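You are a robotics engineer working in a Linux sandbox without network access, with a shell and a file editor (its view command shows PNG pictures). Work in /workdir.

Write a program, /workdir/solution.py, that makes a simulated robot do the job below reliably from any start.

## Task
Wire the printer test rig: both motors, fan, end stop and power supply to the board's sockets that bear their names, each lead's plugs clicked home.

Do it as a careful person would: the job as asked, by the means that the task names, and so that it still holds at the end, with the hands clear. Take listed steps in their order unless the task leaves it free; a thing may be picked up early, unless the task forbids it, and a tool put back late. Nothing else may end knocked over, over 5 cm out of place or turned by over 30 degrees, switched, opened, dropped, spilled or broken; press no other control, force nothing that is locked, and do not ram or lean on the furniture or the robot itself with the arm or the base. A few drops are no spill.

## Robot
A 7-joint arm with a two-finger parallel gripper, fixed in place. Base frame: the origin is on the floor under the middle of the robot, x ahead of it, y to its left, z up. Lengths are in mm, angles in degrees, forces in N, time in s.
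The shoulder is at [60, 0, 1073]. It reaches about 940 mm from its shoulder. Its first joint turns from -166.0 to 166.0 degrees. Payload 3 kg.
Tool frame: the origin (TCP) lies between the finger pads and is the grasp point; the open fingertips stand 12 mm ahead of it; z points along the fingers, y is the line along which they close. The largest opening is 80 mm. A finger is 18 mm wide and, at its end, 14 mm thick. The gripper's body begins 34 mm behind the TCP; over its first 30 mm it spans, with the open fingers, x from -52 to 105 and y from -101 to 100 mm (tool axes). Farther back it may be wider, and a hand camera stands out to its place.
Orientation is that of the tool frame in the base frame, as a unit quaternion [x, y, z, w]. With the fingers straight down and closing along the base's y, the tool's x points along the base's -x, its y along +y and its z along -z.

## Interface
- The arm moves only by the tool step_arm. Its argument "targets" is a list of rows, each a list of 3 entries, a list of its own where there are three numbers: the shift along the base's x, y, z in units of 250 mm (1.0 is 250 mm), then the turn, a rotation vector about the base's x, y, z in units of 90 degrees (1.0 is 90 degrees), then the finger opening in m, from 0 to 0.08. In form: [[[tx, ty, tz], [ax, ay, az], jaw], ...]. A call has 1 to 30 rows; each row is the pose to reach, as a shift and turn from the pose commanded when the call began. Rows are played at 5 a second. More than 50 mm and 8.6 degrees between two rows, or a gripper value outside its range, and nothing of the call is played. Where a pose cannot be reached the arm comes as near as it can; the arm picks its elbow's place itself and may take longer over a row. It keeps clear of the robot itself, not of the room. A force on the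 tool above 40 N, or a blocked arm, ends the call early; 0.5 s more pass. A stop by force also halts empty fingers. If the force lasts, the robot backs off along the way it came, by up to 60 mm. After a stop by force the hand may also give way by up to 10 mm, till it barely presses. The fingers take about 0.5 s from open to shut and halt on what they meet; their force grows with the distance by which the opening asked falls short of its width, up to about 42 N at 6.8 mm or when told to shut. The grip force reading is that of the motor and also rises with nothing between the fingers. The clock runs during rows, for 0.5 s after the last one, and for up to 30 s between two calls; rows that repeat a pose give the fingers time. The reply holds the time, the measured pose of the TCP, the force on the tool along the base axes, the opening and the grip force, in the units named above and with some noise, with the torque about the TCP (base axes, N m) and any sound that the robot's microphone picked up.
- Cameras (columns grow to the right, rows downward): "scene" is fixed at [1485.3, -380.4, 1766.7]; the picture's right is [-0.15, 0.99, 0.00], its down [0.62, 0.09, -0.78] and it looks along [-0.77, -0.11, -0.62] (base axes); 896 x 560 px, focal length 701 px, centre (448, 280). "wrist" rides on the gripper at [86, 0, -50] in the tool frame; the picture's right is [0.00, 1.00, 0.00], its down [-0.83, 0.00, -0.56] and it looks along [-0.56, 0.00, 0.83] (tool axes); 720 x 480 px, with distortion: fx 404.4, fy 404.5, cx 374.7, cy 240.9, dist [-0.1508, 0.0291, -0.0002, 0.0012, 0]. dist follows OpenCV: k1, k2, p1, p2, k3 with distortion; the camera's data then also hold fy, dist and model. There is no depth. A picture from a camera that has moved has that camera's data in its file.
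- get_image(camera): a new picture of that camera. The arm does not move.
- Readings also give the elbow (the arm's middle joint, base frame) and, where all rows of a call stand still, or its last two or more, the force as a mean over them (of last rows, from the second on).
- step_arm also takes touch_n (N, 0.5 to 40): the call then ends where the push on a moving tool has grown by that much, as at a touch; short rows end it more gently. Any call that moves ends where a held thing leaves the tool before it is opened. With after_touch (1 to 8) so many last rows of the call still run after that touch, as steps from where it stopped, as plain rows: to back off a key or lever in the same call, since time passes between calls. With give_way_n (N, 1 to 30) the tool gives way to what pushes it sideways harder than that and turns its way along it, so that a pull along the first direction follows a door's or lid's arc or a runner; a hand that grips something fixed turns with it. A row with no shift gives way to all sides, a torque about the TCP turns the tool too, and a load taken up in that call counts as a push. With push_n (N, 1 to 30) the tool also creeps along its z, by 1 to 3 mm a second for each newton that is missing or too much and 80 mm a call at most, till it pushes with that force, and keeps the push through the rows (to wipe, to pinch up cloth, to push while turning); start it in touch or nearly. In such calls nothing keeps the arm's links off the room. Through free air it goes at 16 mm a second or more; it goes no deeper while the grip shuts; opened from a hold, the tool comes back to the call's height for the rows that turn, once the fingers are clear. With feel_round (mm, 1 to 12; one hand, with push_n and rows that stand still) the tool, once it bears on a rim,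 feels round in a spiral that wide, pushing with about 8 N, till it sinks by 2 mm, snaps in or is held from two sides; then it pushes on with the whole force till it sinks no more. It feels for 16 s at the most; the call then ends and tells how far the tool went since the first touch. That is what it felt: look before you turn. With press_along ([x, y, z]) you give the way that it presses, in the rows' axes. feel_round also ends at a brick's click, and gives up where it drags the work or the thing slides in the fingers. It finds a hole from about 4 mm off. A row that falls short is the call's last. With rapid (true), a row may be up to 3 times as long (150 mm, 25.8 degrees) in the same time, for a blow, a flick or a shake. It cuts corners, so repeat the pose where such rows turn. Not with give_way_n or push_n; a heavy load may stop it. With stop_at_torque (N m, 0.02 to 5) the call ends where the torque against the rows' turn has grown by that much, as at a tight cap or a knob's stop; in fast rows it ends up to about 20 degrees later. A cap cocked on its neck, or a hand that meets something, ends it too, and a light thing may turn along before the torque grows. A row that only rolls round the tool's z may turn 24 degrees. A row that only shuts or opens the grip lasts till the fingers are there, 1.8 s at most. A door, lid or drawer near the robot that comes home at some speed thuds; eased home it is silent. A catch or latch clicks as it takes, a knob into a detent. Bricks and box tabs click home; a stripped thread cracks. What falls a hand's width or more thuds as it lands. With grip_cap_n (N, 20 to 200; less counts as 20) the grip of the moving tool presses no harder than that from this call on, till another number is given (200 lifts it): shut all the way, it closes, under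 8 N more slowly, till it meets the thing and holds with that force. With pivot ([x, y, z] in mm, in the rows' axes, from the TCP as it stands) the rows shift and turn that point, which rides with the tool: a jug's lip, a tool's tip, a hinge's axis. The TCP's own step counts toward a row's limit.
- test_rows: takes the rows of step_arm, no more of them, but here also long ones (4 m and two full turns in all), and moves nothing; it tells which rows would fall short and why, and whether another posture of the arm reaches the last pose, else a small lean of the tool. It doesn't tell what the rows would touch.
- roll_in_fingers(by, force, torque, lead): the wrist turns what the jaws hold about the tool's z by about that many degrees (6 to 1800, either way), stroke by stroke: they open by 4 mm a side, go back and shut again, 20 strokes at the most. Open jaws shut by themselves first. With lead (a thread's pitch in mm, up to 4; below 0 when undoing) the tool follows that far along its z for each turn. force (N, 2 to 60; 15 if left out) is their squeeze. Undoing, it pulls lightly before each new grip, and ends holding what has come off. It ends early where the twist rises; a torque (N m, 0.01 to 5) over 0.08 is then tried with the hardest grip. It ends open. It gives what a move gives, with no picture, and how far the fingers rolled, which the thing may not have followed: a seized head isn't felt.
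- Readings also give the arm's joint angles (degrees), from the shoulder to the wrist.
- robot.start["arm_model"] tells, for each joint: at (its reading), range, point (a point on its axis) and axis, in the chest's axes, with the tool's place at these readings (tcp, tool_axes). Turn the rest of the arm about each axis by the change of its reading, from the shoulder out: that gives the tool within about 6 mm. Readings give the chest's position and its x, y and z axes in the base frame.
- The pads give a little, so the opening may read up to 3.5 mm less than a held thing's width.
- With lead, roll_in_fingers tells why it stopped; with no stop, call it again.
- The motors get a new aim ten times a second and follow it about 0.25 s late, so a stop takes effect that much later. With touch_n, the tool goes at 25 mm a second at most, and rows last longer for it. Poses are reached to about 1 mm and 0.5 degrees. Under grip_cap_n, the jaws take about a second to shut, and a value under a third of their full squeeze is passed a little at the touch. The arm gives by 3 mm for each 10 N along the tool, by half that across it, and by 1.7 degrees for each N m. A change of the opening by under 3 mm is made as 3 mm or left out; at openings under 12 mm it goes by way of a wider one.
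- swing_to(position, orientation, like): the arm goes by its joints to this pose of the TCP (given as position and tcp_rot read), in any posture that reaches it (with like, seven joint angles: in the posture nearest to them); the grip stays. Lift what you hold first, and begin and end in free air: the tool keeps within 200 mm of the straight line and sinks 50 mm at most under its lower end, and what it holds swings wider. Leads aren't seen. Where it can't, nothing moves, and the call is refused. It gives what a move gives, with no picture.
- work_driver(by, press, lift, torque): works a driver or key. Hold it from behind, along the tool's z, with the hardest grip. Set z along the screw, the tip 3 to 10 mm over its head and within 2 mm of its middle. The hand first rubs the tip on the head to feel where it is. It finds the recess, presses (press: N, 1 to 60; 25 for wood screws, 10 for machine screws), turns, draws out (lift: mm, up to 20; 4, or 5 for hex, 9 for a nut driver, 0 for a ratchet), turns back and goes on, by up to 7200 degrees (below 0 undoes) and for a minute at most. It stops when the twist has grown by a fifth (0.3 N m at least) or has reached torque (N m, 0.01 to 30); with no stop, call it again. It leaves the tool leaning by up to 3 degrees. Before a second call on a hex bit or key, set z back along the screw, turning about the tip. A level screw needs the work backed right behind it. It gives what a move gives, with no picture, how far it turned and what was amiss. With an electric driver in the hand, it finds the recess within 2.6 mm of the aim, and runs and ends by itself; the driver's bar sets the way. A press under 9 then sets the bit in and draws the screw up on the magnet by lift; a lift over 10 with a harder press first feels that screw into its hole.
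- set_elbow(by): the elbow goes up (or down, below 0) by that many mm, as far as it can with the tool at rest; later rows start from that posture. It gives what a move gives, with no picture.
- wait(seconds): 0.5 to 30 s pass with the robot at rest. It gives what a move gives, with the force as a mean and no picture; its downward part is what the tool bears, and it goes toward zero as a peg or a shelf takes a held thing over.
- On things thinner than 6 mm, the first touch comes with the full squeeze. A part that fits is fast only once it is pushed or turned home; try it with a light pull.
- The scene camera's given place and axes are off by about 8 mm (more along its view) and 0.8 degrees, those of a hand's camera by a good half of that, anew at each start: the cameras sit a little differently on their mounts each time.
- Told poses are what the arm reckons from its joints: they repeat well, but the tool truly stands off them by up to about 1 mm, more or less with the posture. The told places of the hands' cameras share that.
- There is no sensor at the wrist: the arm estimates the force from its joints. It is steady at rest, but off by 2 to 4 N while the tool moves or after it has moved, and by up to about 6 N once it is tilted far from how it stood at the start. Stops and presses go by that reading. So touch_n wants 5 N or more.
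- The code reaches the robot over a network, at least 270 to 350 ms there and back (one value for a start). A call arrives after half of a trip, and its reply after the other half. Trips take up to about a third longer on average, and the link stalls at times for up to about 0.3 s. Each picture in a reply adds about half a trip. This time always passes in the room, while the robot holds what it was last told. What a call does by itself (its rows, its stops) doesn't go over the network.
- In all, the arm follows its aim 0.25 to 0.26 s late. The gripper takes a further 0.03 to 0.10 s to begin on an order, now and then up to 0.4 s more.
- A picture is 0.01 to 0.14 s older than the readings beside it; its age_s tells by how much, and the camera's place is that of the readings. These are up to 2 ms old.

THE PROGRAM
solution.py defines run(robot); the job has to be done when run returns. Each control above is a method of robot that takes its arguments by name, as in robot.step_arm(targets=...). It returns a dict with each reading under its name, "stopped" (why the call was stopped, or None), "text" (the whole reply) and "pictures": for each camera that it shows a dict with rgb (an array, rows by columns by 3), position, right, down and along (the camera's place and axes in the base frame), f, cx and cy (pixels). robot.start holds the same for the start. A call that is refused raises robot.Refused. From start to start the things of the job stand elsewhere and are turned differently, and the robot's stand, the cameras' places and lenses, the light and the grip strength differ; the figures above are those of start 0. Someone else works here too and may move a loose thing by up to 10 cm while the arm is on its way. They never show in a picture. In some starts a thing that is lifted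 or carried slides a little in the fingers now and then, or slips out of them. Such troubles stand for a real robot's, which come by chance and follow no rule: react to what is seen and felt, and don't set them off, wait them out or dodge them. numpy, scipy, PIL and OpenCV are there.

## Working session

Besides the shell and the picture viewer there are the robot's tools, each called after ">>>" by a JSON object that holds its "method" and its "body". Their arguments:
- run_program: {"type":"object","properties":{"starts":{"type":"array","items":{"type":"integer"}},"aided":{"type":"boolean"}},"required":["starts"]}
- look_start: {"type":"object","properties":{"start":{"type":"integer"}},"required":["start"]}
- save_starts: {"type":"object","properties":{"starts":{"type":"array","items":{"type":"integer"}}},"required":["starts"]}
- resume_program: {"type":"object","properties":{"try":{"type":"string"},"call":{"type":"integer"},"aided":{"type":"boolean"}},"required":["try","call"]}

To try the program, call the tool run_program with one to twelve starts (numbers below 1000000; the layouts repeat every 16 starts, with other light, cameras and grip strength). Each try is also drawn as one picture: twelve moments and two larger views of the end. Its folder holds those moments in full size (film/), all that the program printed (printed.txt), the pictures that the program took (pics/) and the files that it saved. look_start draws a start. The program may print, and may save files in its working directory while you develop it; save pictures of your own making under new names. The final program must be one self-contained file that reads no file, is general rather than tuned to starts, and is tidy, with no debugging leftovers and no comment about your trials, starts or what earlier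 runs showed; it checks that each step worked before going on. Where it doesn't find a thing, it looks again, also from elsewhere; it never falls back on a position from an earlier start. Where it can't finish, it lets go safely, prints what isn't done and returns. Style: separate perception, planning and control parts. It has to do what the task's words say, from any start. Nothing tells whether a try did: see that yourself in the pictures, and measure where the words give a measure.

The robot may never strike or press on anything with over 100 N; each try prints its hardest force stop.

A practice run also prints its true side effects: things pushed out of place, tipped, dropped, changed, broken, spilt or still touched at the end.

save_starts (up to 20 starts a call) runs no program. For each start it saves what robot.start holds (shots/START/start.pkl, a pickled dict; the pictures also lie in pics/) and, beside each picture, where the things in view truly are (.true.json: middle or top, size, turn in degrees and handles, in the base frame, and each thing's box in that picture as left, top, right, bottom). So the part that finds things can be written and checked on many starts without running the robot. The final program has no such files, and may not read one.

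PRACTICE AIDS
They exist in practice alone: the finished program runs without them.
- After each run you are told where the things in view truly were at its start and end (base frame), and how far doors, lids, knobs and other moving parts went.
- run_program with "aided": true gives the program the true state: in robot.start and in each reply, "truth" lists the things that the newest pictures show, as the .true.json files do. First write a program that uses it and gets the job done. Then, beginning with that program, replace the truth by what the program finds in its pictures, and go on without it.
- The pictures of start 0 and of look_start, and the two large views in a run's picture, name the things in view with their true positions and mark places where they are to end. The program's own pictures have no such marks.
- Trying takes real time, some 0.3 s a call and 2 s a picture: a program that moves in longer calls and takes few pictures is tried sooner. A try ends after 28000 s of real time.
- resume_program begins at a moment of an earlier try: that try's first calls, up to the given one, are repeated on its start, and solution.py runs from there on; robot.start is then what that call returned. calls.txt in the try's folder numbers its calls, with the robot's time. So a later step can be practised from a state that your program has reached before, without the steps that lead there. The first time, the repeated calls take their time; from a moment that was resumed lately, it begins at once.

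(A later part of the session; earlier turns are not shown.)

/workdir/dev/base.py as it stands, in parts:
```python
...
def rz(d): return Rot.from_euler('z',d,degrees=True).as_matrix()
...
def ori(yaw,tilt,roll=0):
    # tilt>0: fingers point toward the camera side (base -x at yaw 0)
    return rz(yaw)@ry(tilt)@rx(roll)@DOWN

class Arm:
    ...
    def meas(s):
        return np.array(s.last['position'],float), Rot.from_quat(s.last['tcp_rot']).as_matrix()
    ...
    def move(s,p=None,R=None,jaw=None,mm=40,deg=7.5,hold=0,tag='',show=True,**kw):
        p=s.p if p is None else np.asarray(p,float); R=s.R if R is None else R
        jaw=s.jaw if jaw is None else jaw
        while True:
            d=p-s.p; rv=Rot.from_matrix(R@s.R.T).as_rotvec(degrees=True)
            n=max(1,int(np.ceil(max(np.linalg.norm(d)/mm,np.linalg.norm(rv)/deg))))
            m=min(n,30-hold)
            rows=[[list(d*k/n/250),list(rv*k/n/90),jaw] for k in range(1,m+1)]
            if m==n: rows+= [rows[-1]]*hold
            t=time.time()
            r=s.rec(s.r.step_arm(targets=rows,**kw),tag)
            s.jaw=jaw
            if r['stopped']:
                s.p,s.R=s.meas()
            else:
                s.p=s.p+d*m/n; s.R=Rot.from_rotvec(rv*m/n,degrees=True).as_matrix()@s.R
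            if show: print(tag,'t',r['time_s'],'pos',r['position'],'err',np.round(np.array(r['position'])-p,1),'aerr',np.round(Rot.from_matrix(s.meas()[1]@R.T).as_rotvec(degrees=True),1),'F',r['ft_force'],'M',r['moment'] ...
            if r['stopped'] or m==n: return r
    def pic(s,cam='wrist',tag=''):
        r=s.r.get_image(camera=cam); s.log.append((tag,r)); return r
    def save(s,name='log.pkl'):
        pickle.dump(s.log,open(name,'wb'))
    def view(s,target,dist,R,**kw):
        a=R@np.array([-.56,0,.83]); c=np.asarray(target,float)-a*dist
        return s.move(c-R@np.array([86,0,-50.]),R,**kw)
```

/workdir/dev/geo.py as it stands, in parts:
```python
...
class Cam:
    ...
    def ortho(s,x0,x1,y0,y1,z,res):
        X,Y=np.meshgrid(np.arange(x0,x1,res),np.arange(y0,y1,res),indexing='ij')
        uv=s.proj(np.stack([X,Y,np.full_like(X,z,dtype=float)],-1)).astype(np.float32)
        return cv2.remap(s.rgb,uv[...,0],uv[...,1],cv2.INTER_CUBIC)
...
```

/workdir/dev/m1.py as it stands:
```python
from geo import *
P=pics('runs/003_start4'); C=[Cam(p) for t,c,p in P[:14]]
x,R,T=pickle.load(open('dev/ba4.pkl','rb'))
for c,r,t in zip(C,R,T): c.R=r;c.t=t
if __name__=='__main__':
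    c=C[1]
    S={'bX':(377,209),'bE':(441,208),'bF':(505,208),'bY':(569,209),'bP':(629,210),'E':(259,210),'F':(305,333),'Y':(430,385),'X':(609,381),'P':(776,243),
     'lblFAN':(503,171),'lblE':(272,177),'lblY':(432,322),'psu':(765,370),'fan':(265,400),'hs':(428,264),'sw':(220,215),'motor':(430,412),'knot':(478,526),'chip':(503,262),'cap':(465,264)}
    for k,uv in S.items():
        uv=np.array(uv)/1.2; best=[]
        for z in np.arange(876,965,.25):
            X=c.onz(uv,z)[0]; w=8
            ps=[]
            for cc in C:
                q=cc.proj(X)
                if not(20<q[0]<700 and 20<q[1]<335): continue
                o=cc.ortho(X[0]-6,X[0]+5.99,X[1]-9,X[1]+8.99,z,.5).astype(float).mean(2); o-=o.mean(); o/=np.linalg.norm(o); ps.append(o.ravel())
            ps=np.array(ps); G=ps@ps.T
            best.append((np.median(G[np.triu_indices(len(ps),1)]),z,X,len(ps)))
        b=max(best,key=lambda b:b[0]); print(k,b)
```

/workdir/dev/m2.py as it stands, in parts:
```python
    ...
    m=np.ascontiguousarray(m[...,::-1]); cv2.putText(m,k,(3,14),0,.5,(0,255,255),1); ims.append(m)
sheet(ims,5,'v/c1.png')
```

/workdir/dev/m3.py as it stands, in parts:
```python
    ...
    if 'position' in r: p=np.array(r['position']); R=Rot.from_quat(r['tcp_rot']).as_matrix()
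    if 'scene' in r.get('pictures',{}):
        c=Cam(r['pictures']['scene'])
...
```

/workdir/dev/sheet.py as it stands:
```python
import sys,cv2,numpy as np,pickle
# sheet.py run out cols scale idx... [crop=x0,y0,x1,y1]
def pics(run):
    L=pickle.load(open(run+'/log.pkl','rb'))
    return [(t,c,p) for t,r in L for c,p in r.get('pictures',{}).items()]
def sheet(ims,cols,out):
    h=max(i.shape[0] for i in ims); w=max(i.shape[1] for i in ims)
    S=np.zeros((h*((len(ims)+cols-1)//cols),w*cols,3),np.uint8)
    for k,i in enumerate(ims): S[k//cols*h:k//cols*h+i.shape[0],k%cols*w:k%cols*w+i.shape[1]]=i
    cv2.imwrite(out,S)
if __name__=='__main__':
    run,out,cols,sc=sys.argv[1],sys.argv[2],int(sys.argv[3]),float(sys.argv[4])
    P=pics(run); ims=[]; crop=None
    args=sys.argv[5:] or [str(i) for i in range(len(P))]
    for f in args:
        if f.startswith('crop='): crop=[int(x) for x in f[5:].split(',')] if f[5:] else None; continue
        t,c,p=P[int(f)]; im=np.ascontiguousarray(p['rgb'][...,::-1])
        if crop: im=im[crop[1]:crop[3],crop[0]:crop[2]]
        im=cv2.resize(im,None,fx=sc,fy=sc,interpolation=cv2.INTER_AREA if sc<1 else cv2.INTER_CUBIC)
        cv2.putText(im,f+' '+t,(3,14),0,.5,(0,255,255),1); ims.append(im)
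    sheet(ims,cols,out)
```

View /workdir/v/c2.png

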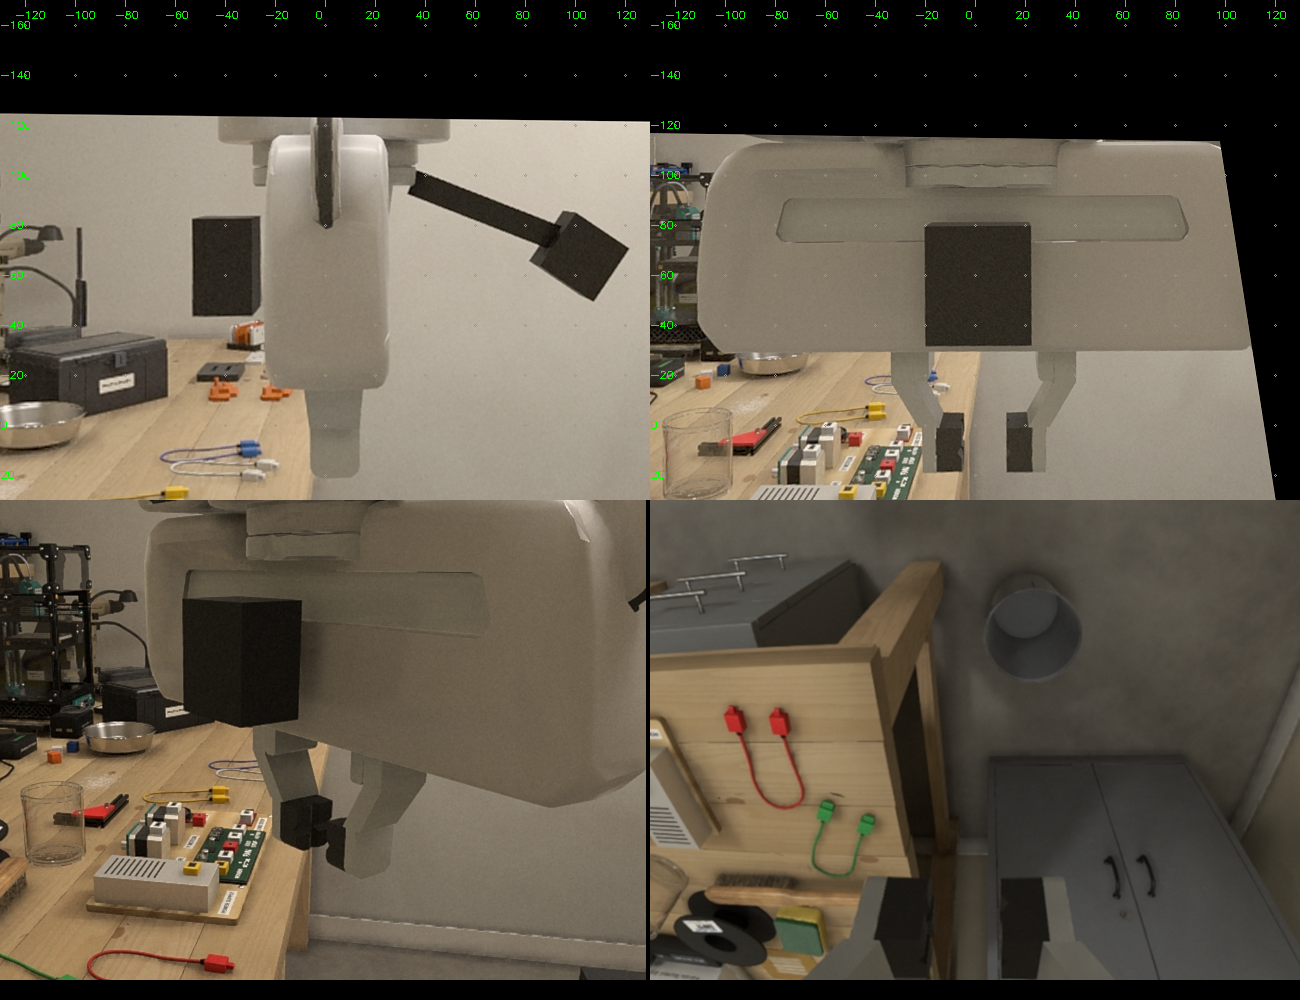

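```bash
cd /workdir; cat >> dev/base.py <<'EOF'
SOCK={'bX':(0,-66,25),'bE':(0,-33,25),'bF':(0,0,25),'bY':(0,33,25),'bP':(0,66,25),'E':(-.8,-128,24),'F':(63.2,-104,24),'Y':(83,-38,60),'X':(83,42,60),'P':(19.2,133,50)}
def tr(r,col):
    return [t for t in r.get('truth',[]) if t['name'].startswith(col)]
def show(a,col,cam='scene',tag=''):
    r=a.pic(cam,tag)
    for t in tr(r,col): print('   ',tag,{k:v for k,v in t.items() if k not in('size','box')})
    return r
def pick(a,c,yaw,th,u=14.5,table=880,jaw=0.03):
    R=ori(yaw,th); back=rz(yaw)@[1,0,0]
    h=9*np.sin(np.radians(abs(th)))+12*np.cos(np.radians(th))+1
    p=np.array([c[0],c[1],table+h])+back*(u-8.5)
    a.move(p+[0,0,60],R,jaw=jaw,tag='pre',hold=1); a.pic()
    a.move(p,R,mm=15,tag='down',hold=2); a.pic()
    a.move(jaw=0,tag='shut',hold=3); a.pic()
    return p,h
EOF
cat > dev/e1.py <<'EOF'
def run(robot):
    a=Arm(robot)
    O=np.array([513.8,-3.9,880])
    t=tr(robot.start,'yellow plug')[0]
    th=50
    a.move([481,-259,1100],ori(0,30))
    p,h=pick(a,t['centre'],t['yaw']+90,th)
    a.move(p+[0,0,60],mm=20,tag='lift',hold=2); show(a,'yellow'); a.pic()
    a.move(p+[0,0,150],ori(0,0),mm=20,tag='lift',hold=2); show(a,'yellow'); a.pic()
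    a.move(p+[0,0,250],ori(0,th-90),mm=20,tag='lift',hold=2); show(a,'yellow'); a.pic()
    s=O+SOCK['bP']; g=s+[-(h-5.5),0,14.5]
    a.move([g[0],g[1],1140],tag='over',hold=5); show(a,'yellow'); a.pic()
    a.move(g+[0,0,100],tag='over',mm=20,hold=2); show(a,'yellow'); a.pic()
    a.move(g+[0,0,12],tag='over',mm=20,hold=2); show(a,'yellow'); a.pic()
    r=a.move(g+[0,0,-6],tag='in',mm=2,hold=2,touch_n=25); print(r['text']); show(a,'yellow'); a.pic()
    a.move(jaw=0.02,tag='open',hold=3);a.pic()
    a.move(a.p-a.R[:,2]*60,mm=15,tag='back',hold=2); show(a,'yellow'); a.pic()
    a.view(s,250,ori(0,0),jaw=.08,hold=2); show(a,'yellow'); a.pic()
    a.save()
EOF
cat dev/base.py dev/e1.py > solution.py
```

```text
(no output)
```

>>> {"method": "run_program", "body": {"starts": [4], "aided": true}}

```text
start 4: the program ran to its end; ended at 44 s after 36 calls; force stops 0; side effects: none; picture: runs/005_start4/film.png
truly, at the start (base frame, mm): green motor lead middle [614.0, 295.0, 883.0]; green plug middle [559.0, 349.0, 885.0], turned -117.0 degrees; green plug middle [538.0, 307.0, 885.0], turned -117.0 degrees; red fan lead middle [613.0, 216.0, 883.0]; red plug middle [547.0, 255.0, 885.0], turned -103.0 degrees; red plug middle [536.0, 208.0, 885.0], turned -103.0 degrees; yellow power lead middle [556.0, -276.0, 883.0]; yellow plug middle [481.0, -259.0, 885.0], turned -85.0 degrees; yellow plug middle [485.0, -306.0, 885.0], turned -85.0 degrees; white switch lead middle [629.0, -308.0, 883.0]; white plug middle [553.0, -319.0, 885.0], turned -64.0 degrees; white plug middle [573.0, -362.0, 885.0], turned -64.0 degrees; blue motor lead middle [630.0, -462.0, 883.0]; blue plug middle [570.0, -415.0, 885.0], turned -110.0 degrees; blue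 plug middle [553.0, -460.0, 885.0], turned -110.0 degrees; glass wash jar middle [740.0, 20.0, 925.0], turned -90.0 degrees
truly, at the end (base frame, mm): green motor lead middle [614.0, 295.0, 883.0]; green plug middle [559.0, 349.0, 885.0], turned -117.0 degrees; green plug middle [538.0, 307.0, 885.0], turned -117.0 degrees; red fan lead middle [613.0, 216.0, 883.0]; red plug middle [547.0, 255.0, 885.0], turned -103.0 degrees; red plug middle [536.0, 208.0, 885.0], turned -103.0 degrees; yellow power lead middle [574.0, 43.0, 951.0]; yellow plug middle [513.0, 61.0, 915.0], turned -89.0 degrees; yellow plug middle [535.0, 46.0, 908.0], turned -91.0 degrees; white switch lead middle [629.0, -308.0, 883.0]; white plug middle [553.0, -319.0, 885.0], turned -64.0 degrees; white plug middle [573.0, -362.0, 885.0], turned -64.0 degrees; blue motor lead middle [630.0, -462.0, 883.0]; blue plug middle [570.0, -415.0, 885.0], turned -110.0 degrees; blue plug middle [553.0, -460.0, 885.0], turned -110.0 degrees; glass wash jar middle [740.0, 20.0, 925.0], turned -90.0 degrees
truly, parts that move: frame corner screw turns from 0 (shut) to 1440 (open) degrees: 0 at the start, 0 to 0 on the way, 0 at the end
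.0]}
in t 34.3 pos [502.9, 61.5, 919.7] err [-0.8 -0.6  6.2] aerr [-0.1 -0.6  0.1] F [-4.1, 1.0, 16.3] M [0.29, 0.12, -0.01] w 15.4 31.3 q [-17.8, 4.8, 35.2, 165.5, 25.9, -31.7, -11.0] stop None [] {}
time_s: 34.3
position: [502.9, 61.5, 919.7]
tcp_rot: [-0.001, 0.938, -0.001, 0.347]
ft_force: [-4.1, 1.0, 16.3]
mean force: [-4.14, 0.94, 16.34]
moment: [0.29, 0.12, -0.01]
width: 15.4
grip_force: 31.3
joint angles: [-17.8, 4.8, 35.2, 165.5, 25.9, -31.7, -11.0]
elbow: [163.9, 17.1, 1382.0]
joints allow a turn about the tool's z of: [130.0, -200.0]
chest position: [-0.6, 0.1, 1072.9]
chest axes: [[1.0, 0.0, 0.0004], [0.0, 1.0, 0.0], [-0.0004, 0.0, 1.0]]
heard: snap
     {'name': 'yellow power lead', 'centre': [574.0, 43.0, 951.0], 'corners': [[616.0, 40.0, 973.0], [514.0, 61.0, 929.0], [514.0, 61.0, 929.0], [610.0, 19.0, 952.0]], 'top_z': 977.0}
     {'name': 'yellow plug', 'centre': [513.0, 61.0, 915.0], 'yaw': -89.0, 'tilt': 2, 'foot_top_z': [898.0, 932.0]}
     {'name': 'yellow plug', 'centre': [535.0, 46.0, 908.0], 'yaw': -91.0, 'tilt': 65, 'foot_top_z': [893.0, 924.0]}
open t 37.4 pos [502.8, 61.7, 919.7] err [-0.9 -0.4  6.2] aerr [-0.  -0.6  0.1] F [-0.3, 2.1, -0.6] M [0.23, 0.14, -0.11] w 20.2 0.0 q [-17.8, 4.6, 35.2, 165.6, 25.7, -31.7, -10.8] stop None [] {}
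back t 39.9 pos [465.2, 62.4, 959.3] err [ 0.1  0.3 -0.2] aerr [ 0.1 -0.1  0. ] F [0.9, 0.9, -0.2] M [0.3, 0.08, 0.06] w 20.2 0.1 q [-8.5, -13.6, 26.0, 173.8, 17.0, -20.8, 0.9] stop None [] {}
     {'name': 'yellow power lead', 'centre': [574.0, 43.0, 951.0], 'corners': [[616.0, 40.0, 974.0], [514.0, 61.0, 929.0], [514.0, 61.0, 929.0], [610.0, 19.0, 952.0]], 'top_z': 977.0}
     {'name': 'yellow plug', 'centre': [513.0, 61.0, 915.0], 'yaw': -89.0, 'tilt': 2, 'foot_top_z': [898.0, 932.0]}
     {'name': 'yellow plug', 'centre': [535.0, 46.0, 908.0], 'yaw': -91.0, 'tilt': 65, 'foot_top_z': [893.0, 924.0]}
 t 43.3 pos [459.5, 61.4, 1062.3] err [-0.3 -0.7 -0.2] aerr [ 0.2 -0.2  0.2] F [-0.5, 0.3, 0.4] M [0.0, 0.03, 0.22] w 79.6 0.1 q [-10.3, -25.9, 17.9, 145.3, 9.1, 59.6, 1.1] stop None [] {}
     {'name': 'yellow power lead', 'centre': [574.0, 43.0, 951.0], 'corners': [[616.0, 40.0, 974.0], [514.0, 61.0, 929.0], [514.0, 61.0, 929.0], [610.0, 19.0, 952.0]], 'top_z': 977.0}
     {'name': 'yellow plug', 'centre': [513.0, 61.0, 915.0], 'yaw': -89.0, 'tilt': 2, 'foot_top_z': [898.0, 932.0]}
     {'name': 'yellow plug', 'centre': [535.0, 46.0, 908.0], 'yaw': -91.0, 'tilt': 65, 'foot_top_z': [893.0, 924.0]}
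```

```bash
cd /workdir; R=runs/005_start4; cut -c1-260 $R/printed.txt | head -42; python3 dev/sheet.py $R v/a1.png 4 0.62 0 1 2 4 6 8 10 12 14 16 19 21;  python3 dev/sheet.py $R v/b1.png 4 1.4 crop=330,130,650,420 3 5 7 9 11 13 15 18
```

```text
 t 2.2 pos [480.4, -259.3, 1100.0] err [-0.6 -0.3  0. ] aerr [-0.1  0.1  0. ] F [0.4, 0.9, 0.3] M [-0.02, -0.04, 0.34] w 80.0 0.2 q [-11.7, 6.8, -15.1, 104.2, -11.6, 96.3, -25.7] stop None [] {}
pre t 4.1 pos [486.9, -258.8, 955.2] err [-0.1 -0.3 -0.4] aerr [0.3 0.  0.2] F [-0.2, 0.8, 1.5] M [-0.09, -0.1, 0.25] w 30.6 0.0 q [-10.5, 27.5, -13.6, 100.6, -16.5, 97.3, -25.8] stop None [] {}
down t 6.7 pos [486.6, -258.6, 895.8] err [-0.4 -0.1  0.2] aerr [ 0.3 -0.1  0.2] F [0.1, 0.4, 1.6] M [-0.01, -0.22, 0.22] w 30.6 0.0 q [-11.2, 32.6, -13.1, 101.9, -15.5, 91.1, -24.2] stop None [] {}
shut t 9.1 pos [486.7, -258.6, 896.0] err [-0.3 -0.1  0.4] aerr [-0.2  0.1  0.2] F [-0.3, 0.3, 1.7] M [-0.08, -0.19, 0.26] w 15.4 31.0 q [-11.0, 32.7, -13.1, 101.9, -15.8, 91.1, -23.8] stop None [] {}
lift t 11.3 pos [486.6, -258.8, 955.5] err [-0.4 -0.3 -0.1] aerr [-0.2  0.1  0.2] F [-1.5, 0.4, 1.1] M [0.23, -0.25, 0.2] w 15.4 31.3 q [-10.3, 27.5, -13.7, 100.7, -16.8, 97.3, -25.4] stop None [] {}
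     {'name': 'yellow power lead', 'centre': [554.0, -271.0, 907.0], 'corners': [[595.0, -277.0, 893.0], [589.0, -245.0, 910.0], [496.0, -258.0, 945.0], [500.0, -305.0, 887.0]], 'top_z': 945.0}
     {'name': 'yellow plug', 'centre': [482.0, -260.0, 945.0], 'yaw': -84.0, 'tilt': 92, 'foot_top_z': [939.0, 951.0]}
     {'name': 'yellow plug', 'centre': [485.0, -307.0, 887.0], 'yaw': -82.0, 'tilt': 90, 'foot_top_z': [880.0, 894.0]}
lift t 15.0 pos [486.6, -259.1, 1045.9] err [-0.4 -0.6  0.3] aerr [ 0.   0.  -0.1] F [-0.3, 1.0, 1.1] M [0.07, -0.07, 0.3] w 15.4 30.9 q [-14.9, -6.9, -16.0, 130.2, -2.2, 56.5, -29.5] stop None [] {}
     {'name': 'yellow power lead', 'centre': [553.0, -281.0, 995.0], 'corners': [[588.0, -283.0, 994.0], [585.0, -273.0, 1019.0], [501.0, -259.0, 1047.0], [516.0, -305.0, 907.0]], 'top_z': 1058.0}
     {'name': 'yellow plug', 'centre': [491.0, -260.0, 1036.0], 'yaw': -89.0, 'tilt': 42, 'foot_top_z': [1020.0, 1052.0]}
     {'name': 'yellow plug', 'centre': [507.0, -306.0, 896.0], 'yaw': -7.0, 'tilt': 39, 'foot_top_z': [877.0, 914.0]}
lift t 18.5 pos [486.8, -258.8, 1145.5] err [-0.2 -0.3 -0.1] aerr [0.1 0.4 0. ] F [-0.2, 1.6, -1.0] M [0.1, 0.09, -0.21] w 15.4 30.9 q [-7.3, -27.6, -25.5, 145.4, 20.8, 27.4, -49.6] stop None [] {}
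     {'name': 'yellow power lead', 'centre': [536.0, -276.0, 1090.0], 'corners': [[557.0, -274.0, 1106.0], [497.0, -259.0, 1155.0], [497.0, -259.0, 1155.0], [556.0, -277.0, 1080.0]], 'top_z': 1174.0}
     {'name': 'yellow plug', 'centre': [497.0, -260.0, 1141.0], 'yaw': -89.0, 'tilt': 3, 'foot_top_z': [1124.0, 1157.0]}
     {'name': 'yellow plug', 'centre': [523.0, -291.0, 964.0], 'yaw': 11.0, 'tilt': 9, 'foot_top_z': [947.0, 982.0]}
over t 23.2 pos [503.3, 62.1, 1139.7] err [-0.4  0.  -0.3] aerr [-0.1 -0.2 -0. ] F [0.9, 0.1, -0.2] M [0.23, 0.13, -0.03] w 15.4 31.1 q [-10.1, -38.4, 21.0, 158.1, 17.2, 19.2, -3.1] stop None [] {}
     {'name': 'yellow power lead', 'centre': [550.0, 61.0, 1077.0], 'corners': [[569.0, 63.0, 1080.0], [569.0, 63.0, 1075.0], [514.0, 62.0, 1149.0], [514.0, 62.0, 1149.0]], 'top_z': 1167.0}
     {'name': 'yellow plug', 'centre': [514.0, 61.0, 1135.0], 'yaw': -89.0, 'tilt': 2, 'foot_top_z': [1118.0, 1152.0]}
     {'name': 'yellow plug', 'centre': [544.0, 65.0, 949.0], 'yaw': 20.0, 'tilt': 8, 'foot_top_z': [931.0, 966.0]}
over t 26.8 pos [503.6, 62.1, 1019.6] err [-0.1  0.   0.1] aerr [-0.1 -0.2 -0. ] F [-0.3, 1.4, -0.5] M [0.32, -0.05, 0.11] w 15.4 31.2 q [-9.8, -21.2, 24.7, 166.3, 18.3, -6.1, -2.4] stop None [] {}
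     {'name': 'yellow power lead', 'centre': [575.0, 50.0, 1006.0], 'corners': [[615.0, 45.0, 1014.0], [514.0, 62.0, 1030.0], [514.0, 62.0, 1030.0], [615.0, 43.0, 1001.0]], 'top_z': 1050.0}
     {'name': 'yellow plug', 'centre': [514.0, 62.0, 1015.0], 'yaw': -89.0, 'tilt': 2, 'foot_top_z': [998.0, 1032.0]}
     {'name': 'yellow plug', 'centre': [545.0, 46.0, 914.0], 'yaw': -6.0, 'tilt': 40, 'foot_top_z': [896.0, 932.0]}
over t 30.2 pos [503.4, 62.0, 931.5] err [-0.3 -0.1  0. ] aerr [-0.1 -0.2 -0. ] F [1.5, 0.2, -0.3] M [0.45, 0.2, -0.06] w 15.4 31.2 q [-18.1, 0.9, 35.5, 165.9, 25.3, -27.9, -9.6] stop None [] {}
     {'name': 'yellow power lead', 'centre': [574.0, 42.0, 956.0], 'corners': [[617.0, 35.0, 976.0], [514.0, 62.0, 941.0], [514.0, 62.0, 941.0], [612.0, 18.0, 955.0]], 'top_z': 983.0}
     {'name': 'yellow plug', 'centre': [514.0, 61.0, 926.0], 'yaw': -89.0, 'tilt': 2, 'foot_top_z': [910.0, 943.0]}
     {'name': 'yellow plug', 'centre': [535.0, 46.0, 908.0], 'yaw': -91.0, 'tilt': 65, 'foot_top_z': [893.0, 924.0]}
in t 34.3 pos [502.9, 61.5, 919.7] err [-0.8 -0.6  6.2] aerr [-0.1 -0.6  0.1] F [-4.1, 1.0, 16.3] M [0.29, 0.12, -0.01] w 15.4 31.3 q [-17.8, 4.8, 35.2, 165.5, 25.9, -31.7, -11.0] stop None [] {}
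time_s: 34.3
position: [502.9, 61.5, 919.7]
tcp_rot: [-0.001, 0.938, -0.001, 0.347]
ft_force: [-4.1, 1.0, 16.3]
mean force: [-4.14, 0.94, 16.34]
moment: [0.29, 0.12, -0.01]
width: 15.4
grip_force: 31.3
joint angles: [-17.8, 4.8, 35.2, 165.5, 25.9, -31.7, -11.0]
elbow: [163.9, 17.1, 1382.0]
joints allow a turn about the tool's z of: [130.0, -200.0]
chest position: [-0.6, 0.1, 1072.9]
chest axes: [[1.0, 0.0, 0.0004], [0.0, 1.0, 0.0], [-0.0004, 0.0, 1.0]]
```

View /workdir/v/a1.png

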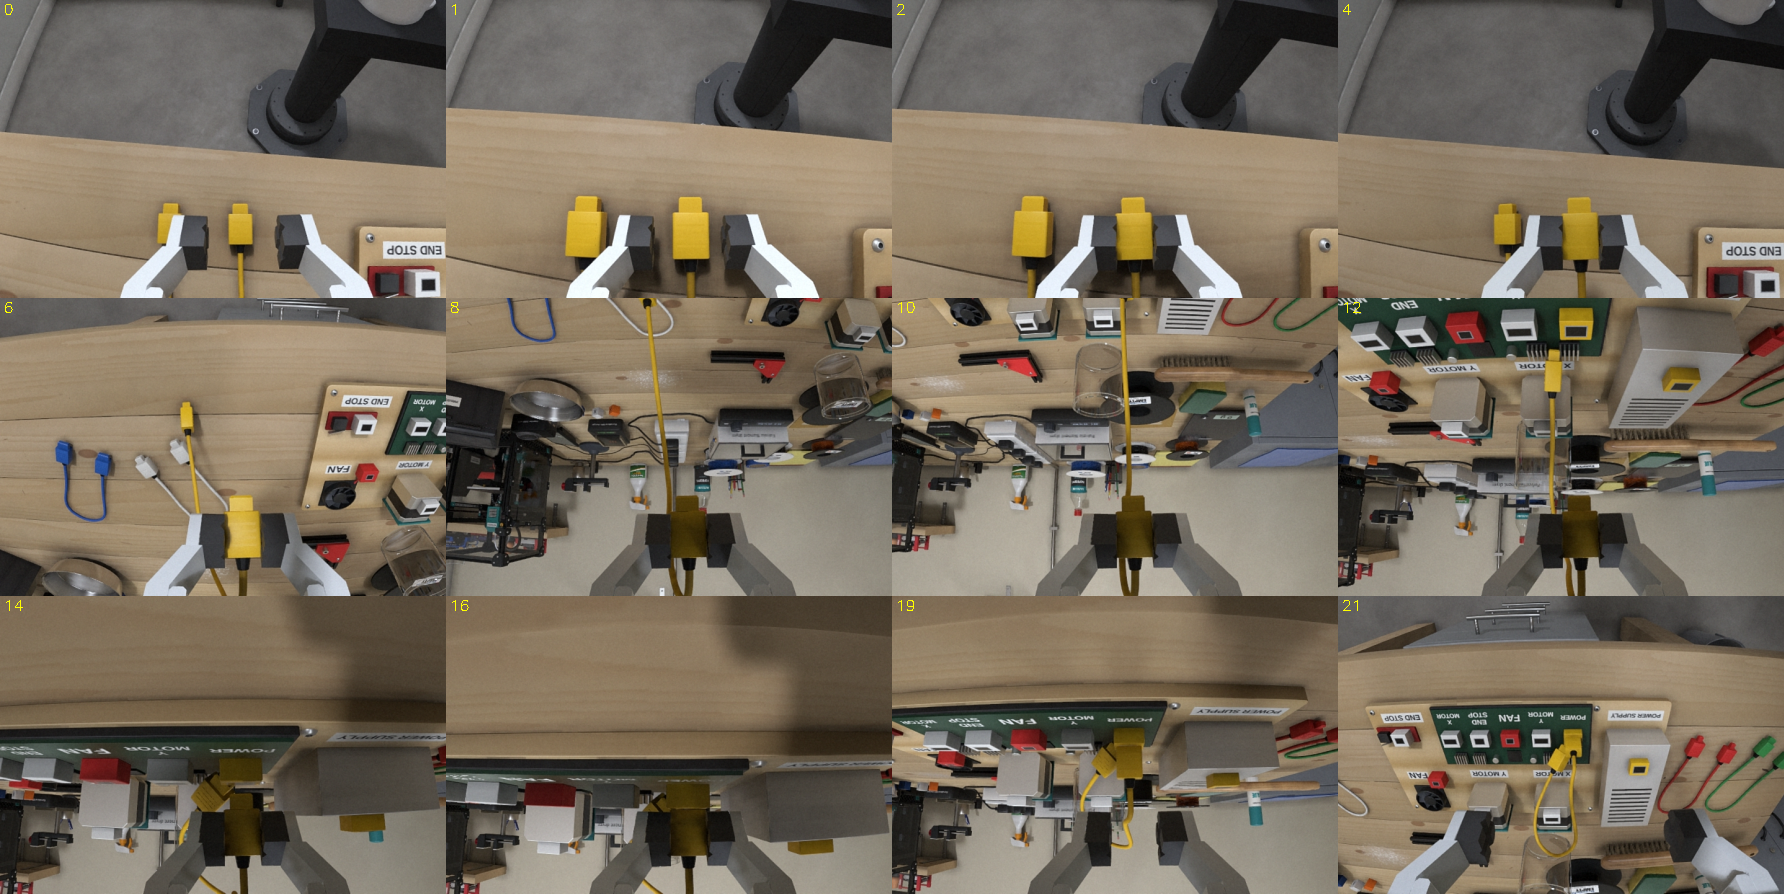

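View /workdir/v/b1.png

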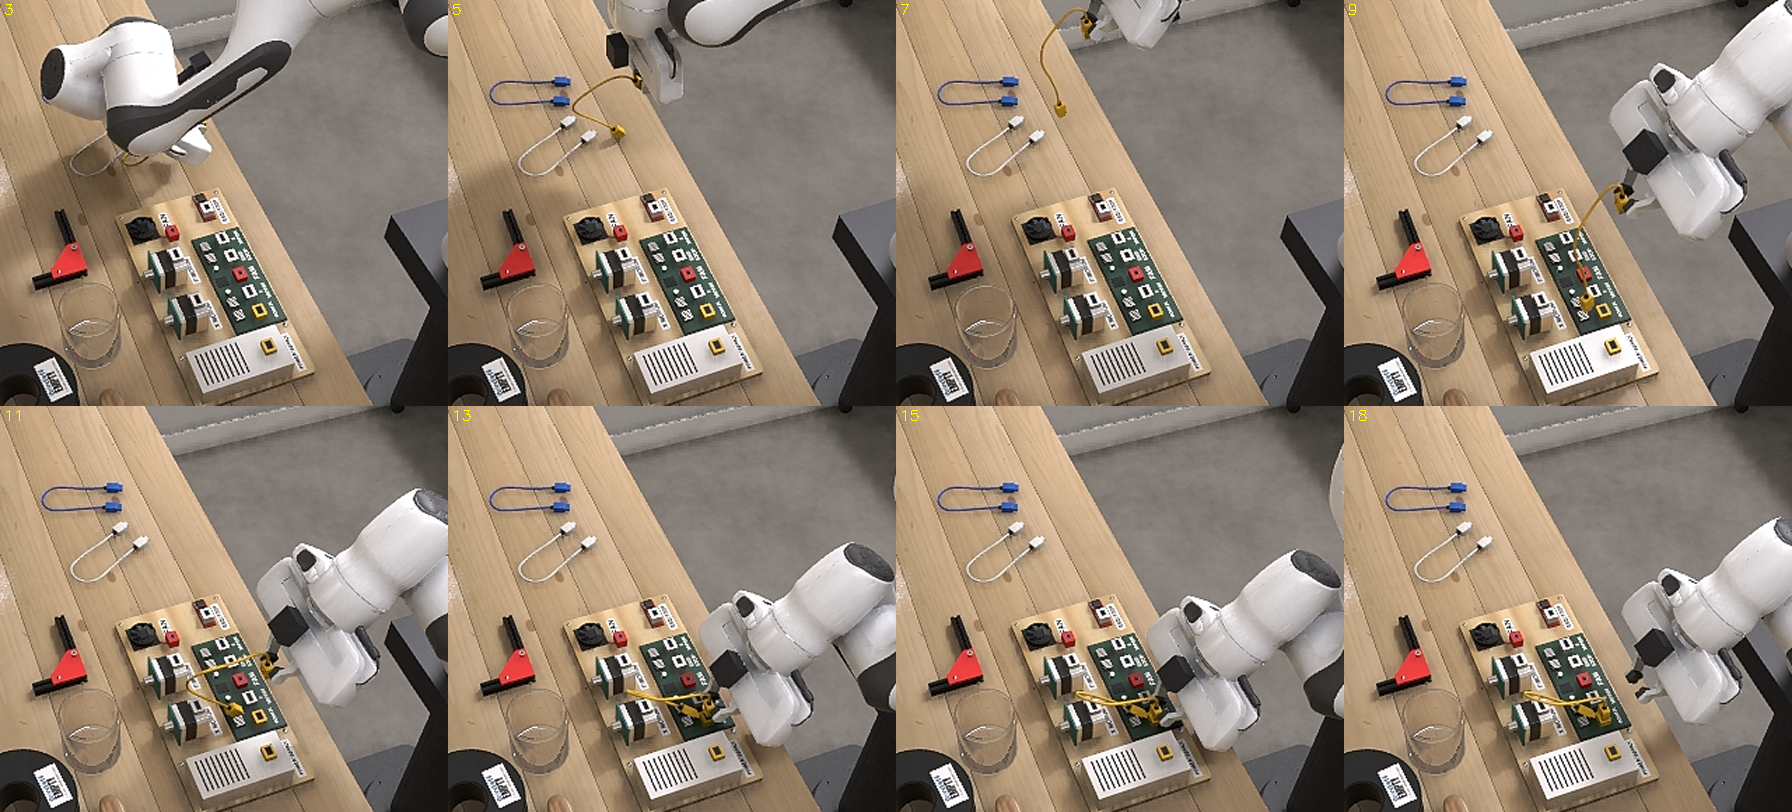

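```bash
cd /workdir; cat > dev/m4.py <<'EOF'
from m1 import *
import json
O=np.array([513.8,-3.9])
# rig overview from the top view, at plate height, in rig coordinates
c=C[0]; res=.4
ims=[]
for z in (889,):
    im=np.ascontiguousarray(c.ortho(O[0]-100,O[0]+200,O[1]-330,O[1]+330,z,res)[...,::-1])
    for x in range(-100,200,20):
        cv2.putText(im,str(x),(0,int((x+100)/res)+4),0,.4,(0,255,255))
        for y in range(-320,330,20): cv2.circle(im,(int((y+330)/res),int((x+100)/res)),1,(255,255,0),-1)
    for y in range(-320,330,40): cv2.putText(im,str(y),(int((y+330)/res)-12,12),0,.4,(0,255,255))
    ims.append(im)
cv2.imwrite('v/c1.png',np.vstack(ims))
# all layouts from the scene camera, top-down
ims=[]
for i in range(16):
    d=pickle.load(open(f'shots/{i}/start.pkl','rb')); c=Cam(d['pictures']['scene'])
    im=c.ortho(350,950,-750,600,883,3) if i else c.ortho(50,950,-950,50,883,4.5)
    im=np.ascontiguousarray(im[...,::-1]); cv2.putText(im,str(i),(3,14),0,.5,(0,255,255)); ims.append(im)
sheet(ims,4,'v/c2.png')
EOF
python3 dev/m4.py
```

```text
(no output)
```

View /workdir/v/c1.png

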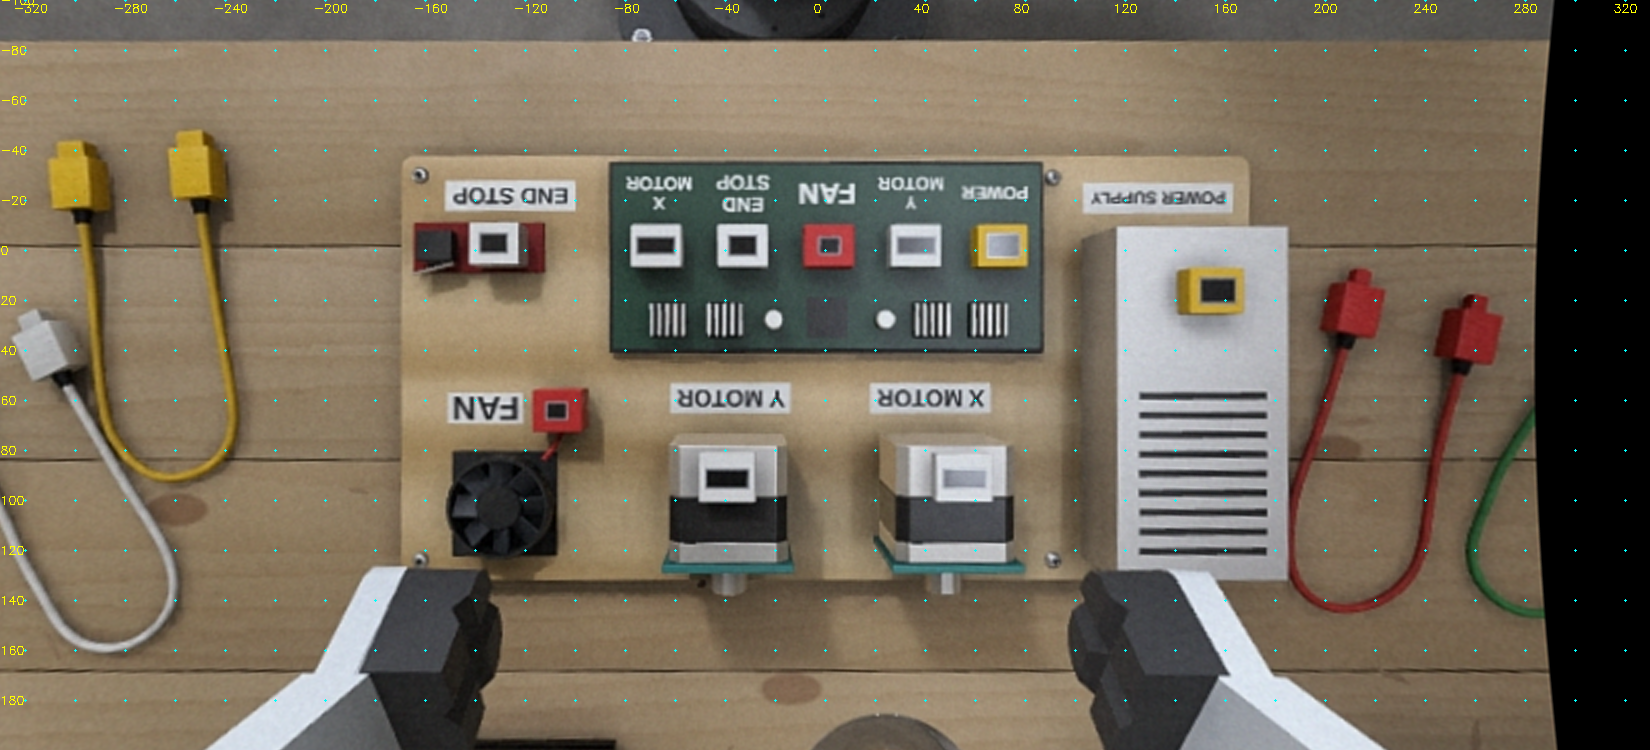

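View /workdir/v/c2.png

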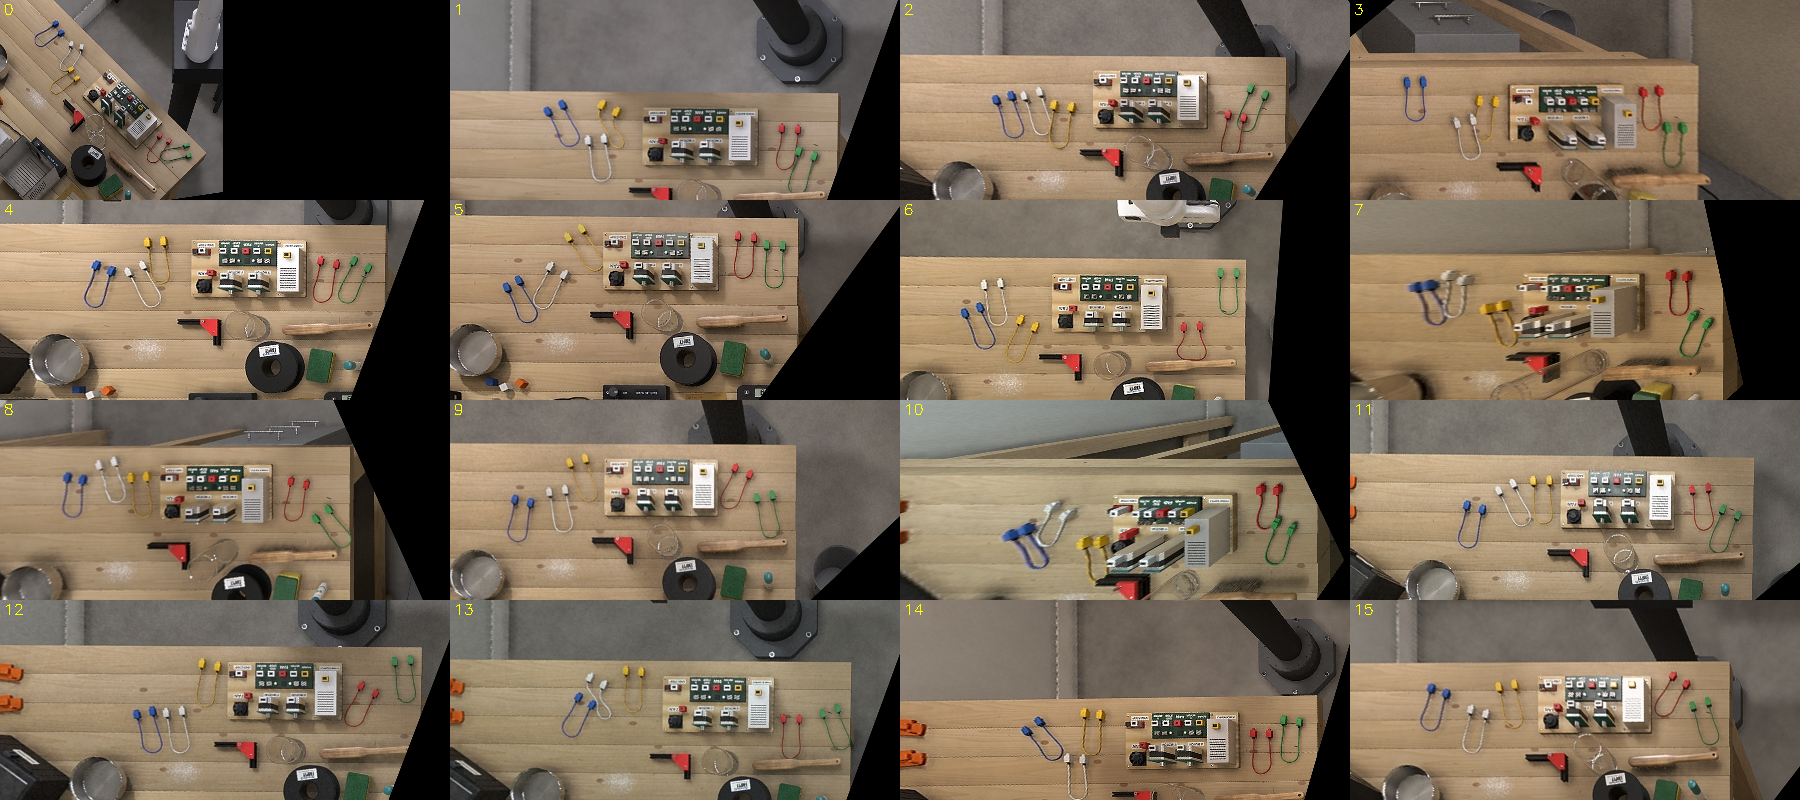

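```bash
cd /workdir; python3 - <<'EOF'
s=open('dev/base.py').read()
s=s.replace("""'q',r['joint angles'],'stop',r['stopped'],list(r.get('pictures',{})),{k:v for k,v in r.items() if 'sound' in k})""","""'q',np.round(r['joint angles']).astype(int),r['stopped'] or '',r.get('heard',''))""").replace("""'aerr',np.round(Rot.from_matrix(s.meas()[1]@R.T).as_rotvec(degrees=True),1),""","").replace("'M',r['moment'],","")
s=s.replace("print('   ',tag,{k:v for k,v in t.items() if k not in('size','box')})","'plug' in t['name'] and print('   ',tag,t['centre'],'yaw',t['yaw'],'tilt',t['tilt'],t['foot_top_z'])")
open('dev/base.py','w').write(s)
EOF
cat > dev/e1.py <<'EOF'
def run(robot):
    a=Arm(robot)
    O=np.array([513.8,-3.9,880])
    t=tr(robot.start,'yellow plug')[0]
    a.move([481,-259,1100],ori(0,0),grip_cap_n=20)
    p,h=pick(a,t['centre'],t['yaw']+90,0,u=12)
    a.move(p+[0,0,250],ori(0,-36),mm=20,tag='lift',hold=2)
    s=O+SOCK['P']
    # friction centre in tool frame: (0,0,7); tip end 20 from it along tool x
    def pose(tip,el):
        d=np.array([-np.cos(np.radians(el)),0,-np.sin(np.radians(el))])
        return tip-20*d-a.R[:,2]*7.3
    tip=s+[8+2,0,-3]
    a.move([*pose(tip+[5,0,0],36)[:2],1140],tag='over',hold=2)
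    a.move(pose(tip+[45,0,110],36),tag='over',mm=20)
    a.move(pose(tip+[5,0,0],36),tag='wall',mm=10,hold=2); show(a,'yellow','wrist')
    for el in (36,45,55,65,75,85,90):
        a.move(pose(tip+[-.5,0,0],el),tag=f'el{el}',mm=2,hold=2); show(a,'yellow','wrist')
    a.move(a.p+[3,0,15],tag='up',mm=10,hold=2,grip_cap_n=200); show(a,'yellow','wrist')
    a.save()
EOF
cat dev/base.py dev/e1.py > solution.py
```

```text
(no output)
```

>>> {"method": "run_program", "body": {"starts": [4], "aided": true}}

```text
start 4: the program ran to its end; ended at 40 s after 28 calls; force stops 0; side effects: rig yellow lead a is still touched; picture: runs/006_start4/film.png
truly, at the start (base frame, mm): green motor lead middle [614.0, 295.0, 883.0]; green plug middle [559.0, 349.0, 885.0], turned -117.0 degrees; green plug middle [538.0, 307.0, 885.0], turned -117.0 degrees; red fan lead middle [613.0, 216.0, 883.0]; red plug middle [547.0, 255.0, 885.0], turned -103.0 degrees; red plug middle [536.0, 208.0, 885.0], turned -103.0 degrees; yellow power lead middle [556.0, -276.0, 883.0]; yellow plug middle [481.0, -259.0, 885.0], turned -85.0 degrees; yellow plug middle [485.0, -306.0, 885.0], turned -85.0 degrees; white switch lead middle [629.0, -308.0, 883.0]; white plug middle [553.0, -319.0, 885.0], turned -64.0 degrees; white plug middle [573.0, -362.0, 885.0], turned -64.0 degrees; blue motor lead middle [630.0, -462.0, 883.0]; blue plug middle [570.0, -415.0, 885.0], turned -110.0 degrees; blue plug middle [553.0, -460.0, 885.0], turned -110.0 degrees; glass wash jar middle [740.0, 20.0, 925.0], turned -90.0 degrees
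truly, at the end (base frame, mm): green motor lead middle [614.0, 295.0, 883.0]; green plug middle [559.0, 349.0, 885.0], turned -117.0 degrees; green plug middle [538.0, 307.0, 885.0], turned -117.0 degrees; red fan lead middle [613.0, 216.0, 883.0]; red plug middle [547.0, 255.0, 885.0], turned -103.0 degrees; red plug middle [536.0, 208.0, 885.0], turned -103.0 degrees; yellow power lead middle [630.0, 135.0, 934.0]; yellow plug middle [544.0, 128.0, 960.0], turned -90.0 degrees; yellow plug middle [608.0, 72.0, 897.0], turned -53.0 degrees; white switch lead middle [629.0, -308.0, 883.0]; white plug middle [553.0, -319.0, 885.0], turned -64.0 degrees; white plug middle [573.0, -362.0, 885.0], turned -64.0 degrees; blue motor lead middle [630.0, -462.0, 883.0]; blue plug middle [570.0, -415.0, 885.0], turned -110.0 degrees; blue plug middle [553.0, -460.0, 885.0], turned -110.0 degrees; wire brush middle [740.0, 240.0, 900.0], turned -87.0 degrees
truly, parts that move: frame corner screw turns from 0 (shut) to 1440 (open) degrees: 0 at the start, 0 to 0 on the way, 0 at the end
 [0.0, 0.5, -0.7] w 15.4 19.7 q [-11 -26 -23 144  18  31 -47]  
over t 16.8 pos [560.0, 129.1, 1139.7] err [ 0.1  0.  -0.3] F [-0.1, 0.6, -0.2] w 15.4 19.8 q [-15 -25  30 144   7  23  11]  
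over t 18.6 pos [600.2, 128.3, 1054.7] err [ 0.3 -0.8  0. ] F [-0.2, -0.6, -0.3] w 15.4 19.3 q [-31 -10  44 144 -10   9  24]  
wall t 22.3 pos [559.8, 129.1, 944.7] err [-0.1  0.   0. ] F [-0.3, 0.3, -0.1] w 15.4 20.3 q [-87 -14  98 152 -30 -11  46]  
     [562.0, 129.0, 937.0] yaw -90.0 tilt 54 [923.0, 951.0]
     [610.0, 72.0, 897.0] yaw -57.0 tilt 90 [889.0, 906.0]
el36 t 24.6 pos [555.0, 128.9, 944.8] err [ 0.6 -0.2  0.1] F [0.7, 0.0, -0.3] w 15.4 20.1 q [-84 -15  95 153 -30 -11  46]  
     [557.0, 128.0, 937.0] yaw -90.0 tilt 54 [923.0, 951.0]
     [610.0, 72.0, 897.0] yaw -57.0 tilt 90 [889.0, 905.0]
el45 t 26.8 pos [552.5, 129.2, 947.2] err [0.1 0.1 0.2] F [0.5, 0.8, -1.3] w 15.4 19.9 q [-81 -14  92 153 -30 -11  46]  
     [555.0, 129.0, 939.0] yaw -90.0 tilt 54 [925.0, 954.0]
     [610.0, 72.0, 897.0] yaw -57.0 tilt 90 [889.0, 905.0]
el55 t 28.9 pos [549.8, 128.6, 949.0] err [ 0.1 -0.5 -0.3] F [0.4, 1.1, -0.4] w 15.4 19.6 q [-78 -14  90 154 -30 -10  46]  
     [552.0, 128.0, 941.0] yaw -90.0 tilt 54 [927.0, 956.0]
     [610.0, 72.0, 897.0] yaw -57.0 tilt 90 [889.0, 905.0]
el65 t 31.1 pos [546.8, 129.1, 951.0] err [ 0.1  0.  -0. ] F [1.2, 1.2, -0.6] w 15.4 19.7 q [-75 -14  86 154 -30 -10  46]  
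     [549.0, 128.0, 943.0] yaw -90.0 tilt 54 [929.0, 958.0]
     [610.0, 72.0, 897.0] yaw -57.0 tilt 90 [889.0, 905.0]
el75 t 33.3 pos [544.0, 128.9, 952.1] err [ 0.6 -0.2 -0.1] F [1.1, 0.6, -1.2] w 15.4 19.5 q [-73 -14  84 155 -30 -10  46]  
     [546.0, 128.0, 944.0] yaw -90.0 tilt 54 [930.0, 959.0]
     [609.0, 72.0, 897.0] yaw -55.0 tilt 90 [889.0, 905.0]
el85 t 35.5 pos [539.8, 128.6, 953.0] err [-0.2 -0.5  0.2] F [1.0, 0.6, -0.5] w 15.4 20.2 q [-70 -14  81 156 -30 -10  46]  
     [542.0, 128.0, 945.0] yaw -90.0 tilt 54 [931.0, 960.0]
     [608.0, 72.0, 897.0] yaw -53.0 tilt 90 [889.0, 905.0]
el90 t 37.4 pos [538.2, 129.1, 953.2] err [-0.   0.   0.3] F [0.2, 0.3, -0.6] w 15.4 19.5 q [-69 -14  81 156 -30 -10  47]  
     [541.0, 129.0, 945.0] yaw -90.0 tilt 54 [931.0, 959.0]
     [608.0, 72.0, 897.0] yaw -53.0 tilt 90 [889.0, 905.0]
up t 39.5 pos [541.5, 128.9, 967.8] err [ 0.3 -0.2 -0.1] F [1.2, 0.2, -1.7] w 15.4 19.5 q [-58 -13  70 155 -31  -7  46]  
     [544.0, 128.0, 960.0] yaw -90.0 tilt 54 [946.0, 974.0]
     [608.0, 72.0, 897.0] yaw -53.0 tilt 90 [889.0, 905.0]
```

```bash
cd /workdir; python3 - <<'EOF'
s=open('dev/e1.py').read()
s=s.replace("tip=s+[8+2,0,-3]","tip=s+[8+1,0,-6]").replace("tip-20*d","tip-19*d").replace("tip+[-.5,0,0]","tip+[0,0,(el-36)/54*1.0]")
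open('dev/e1.py','w').write(s)
EOF
cat dev/base.py dev/e1.py > solution.py
```

```text
(no output)
```

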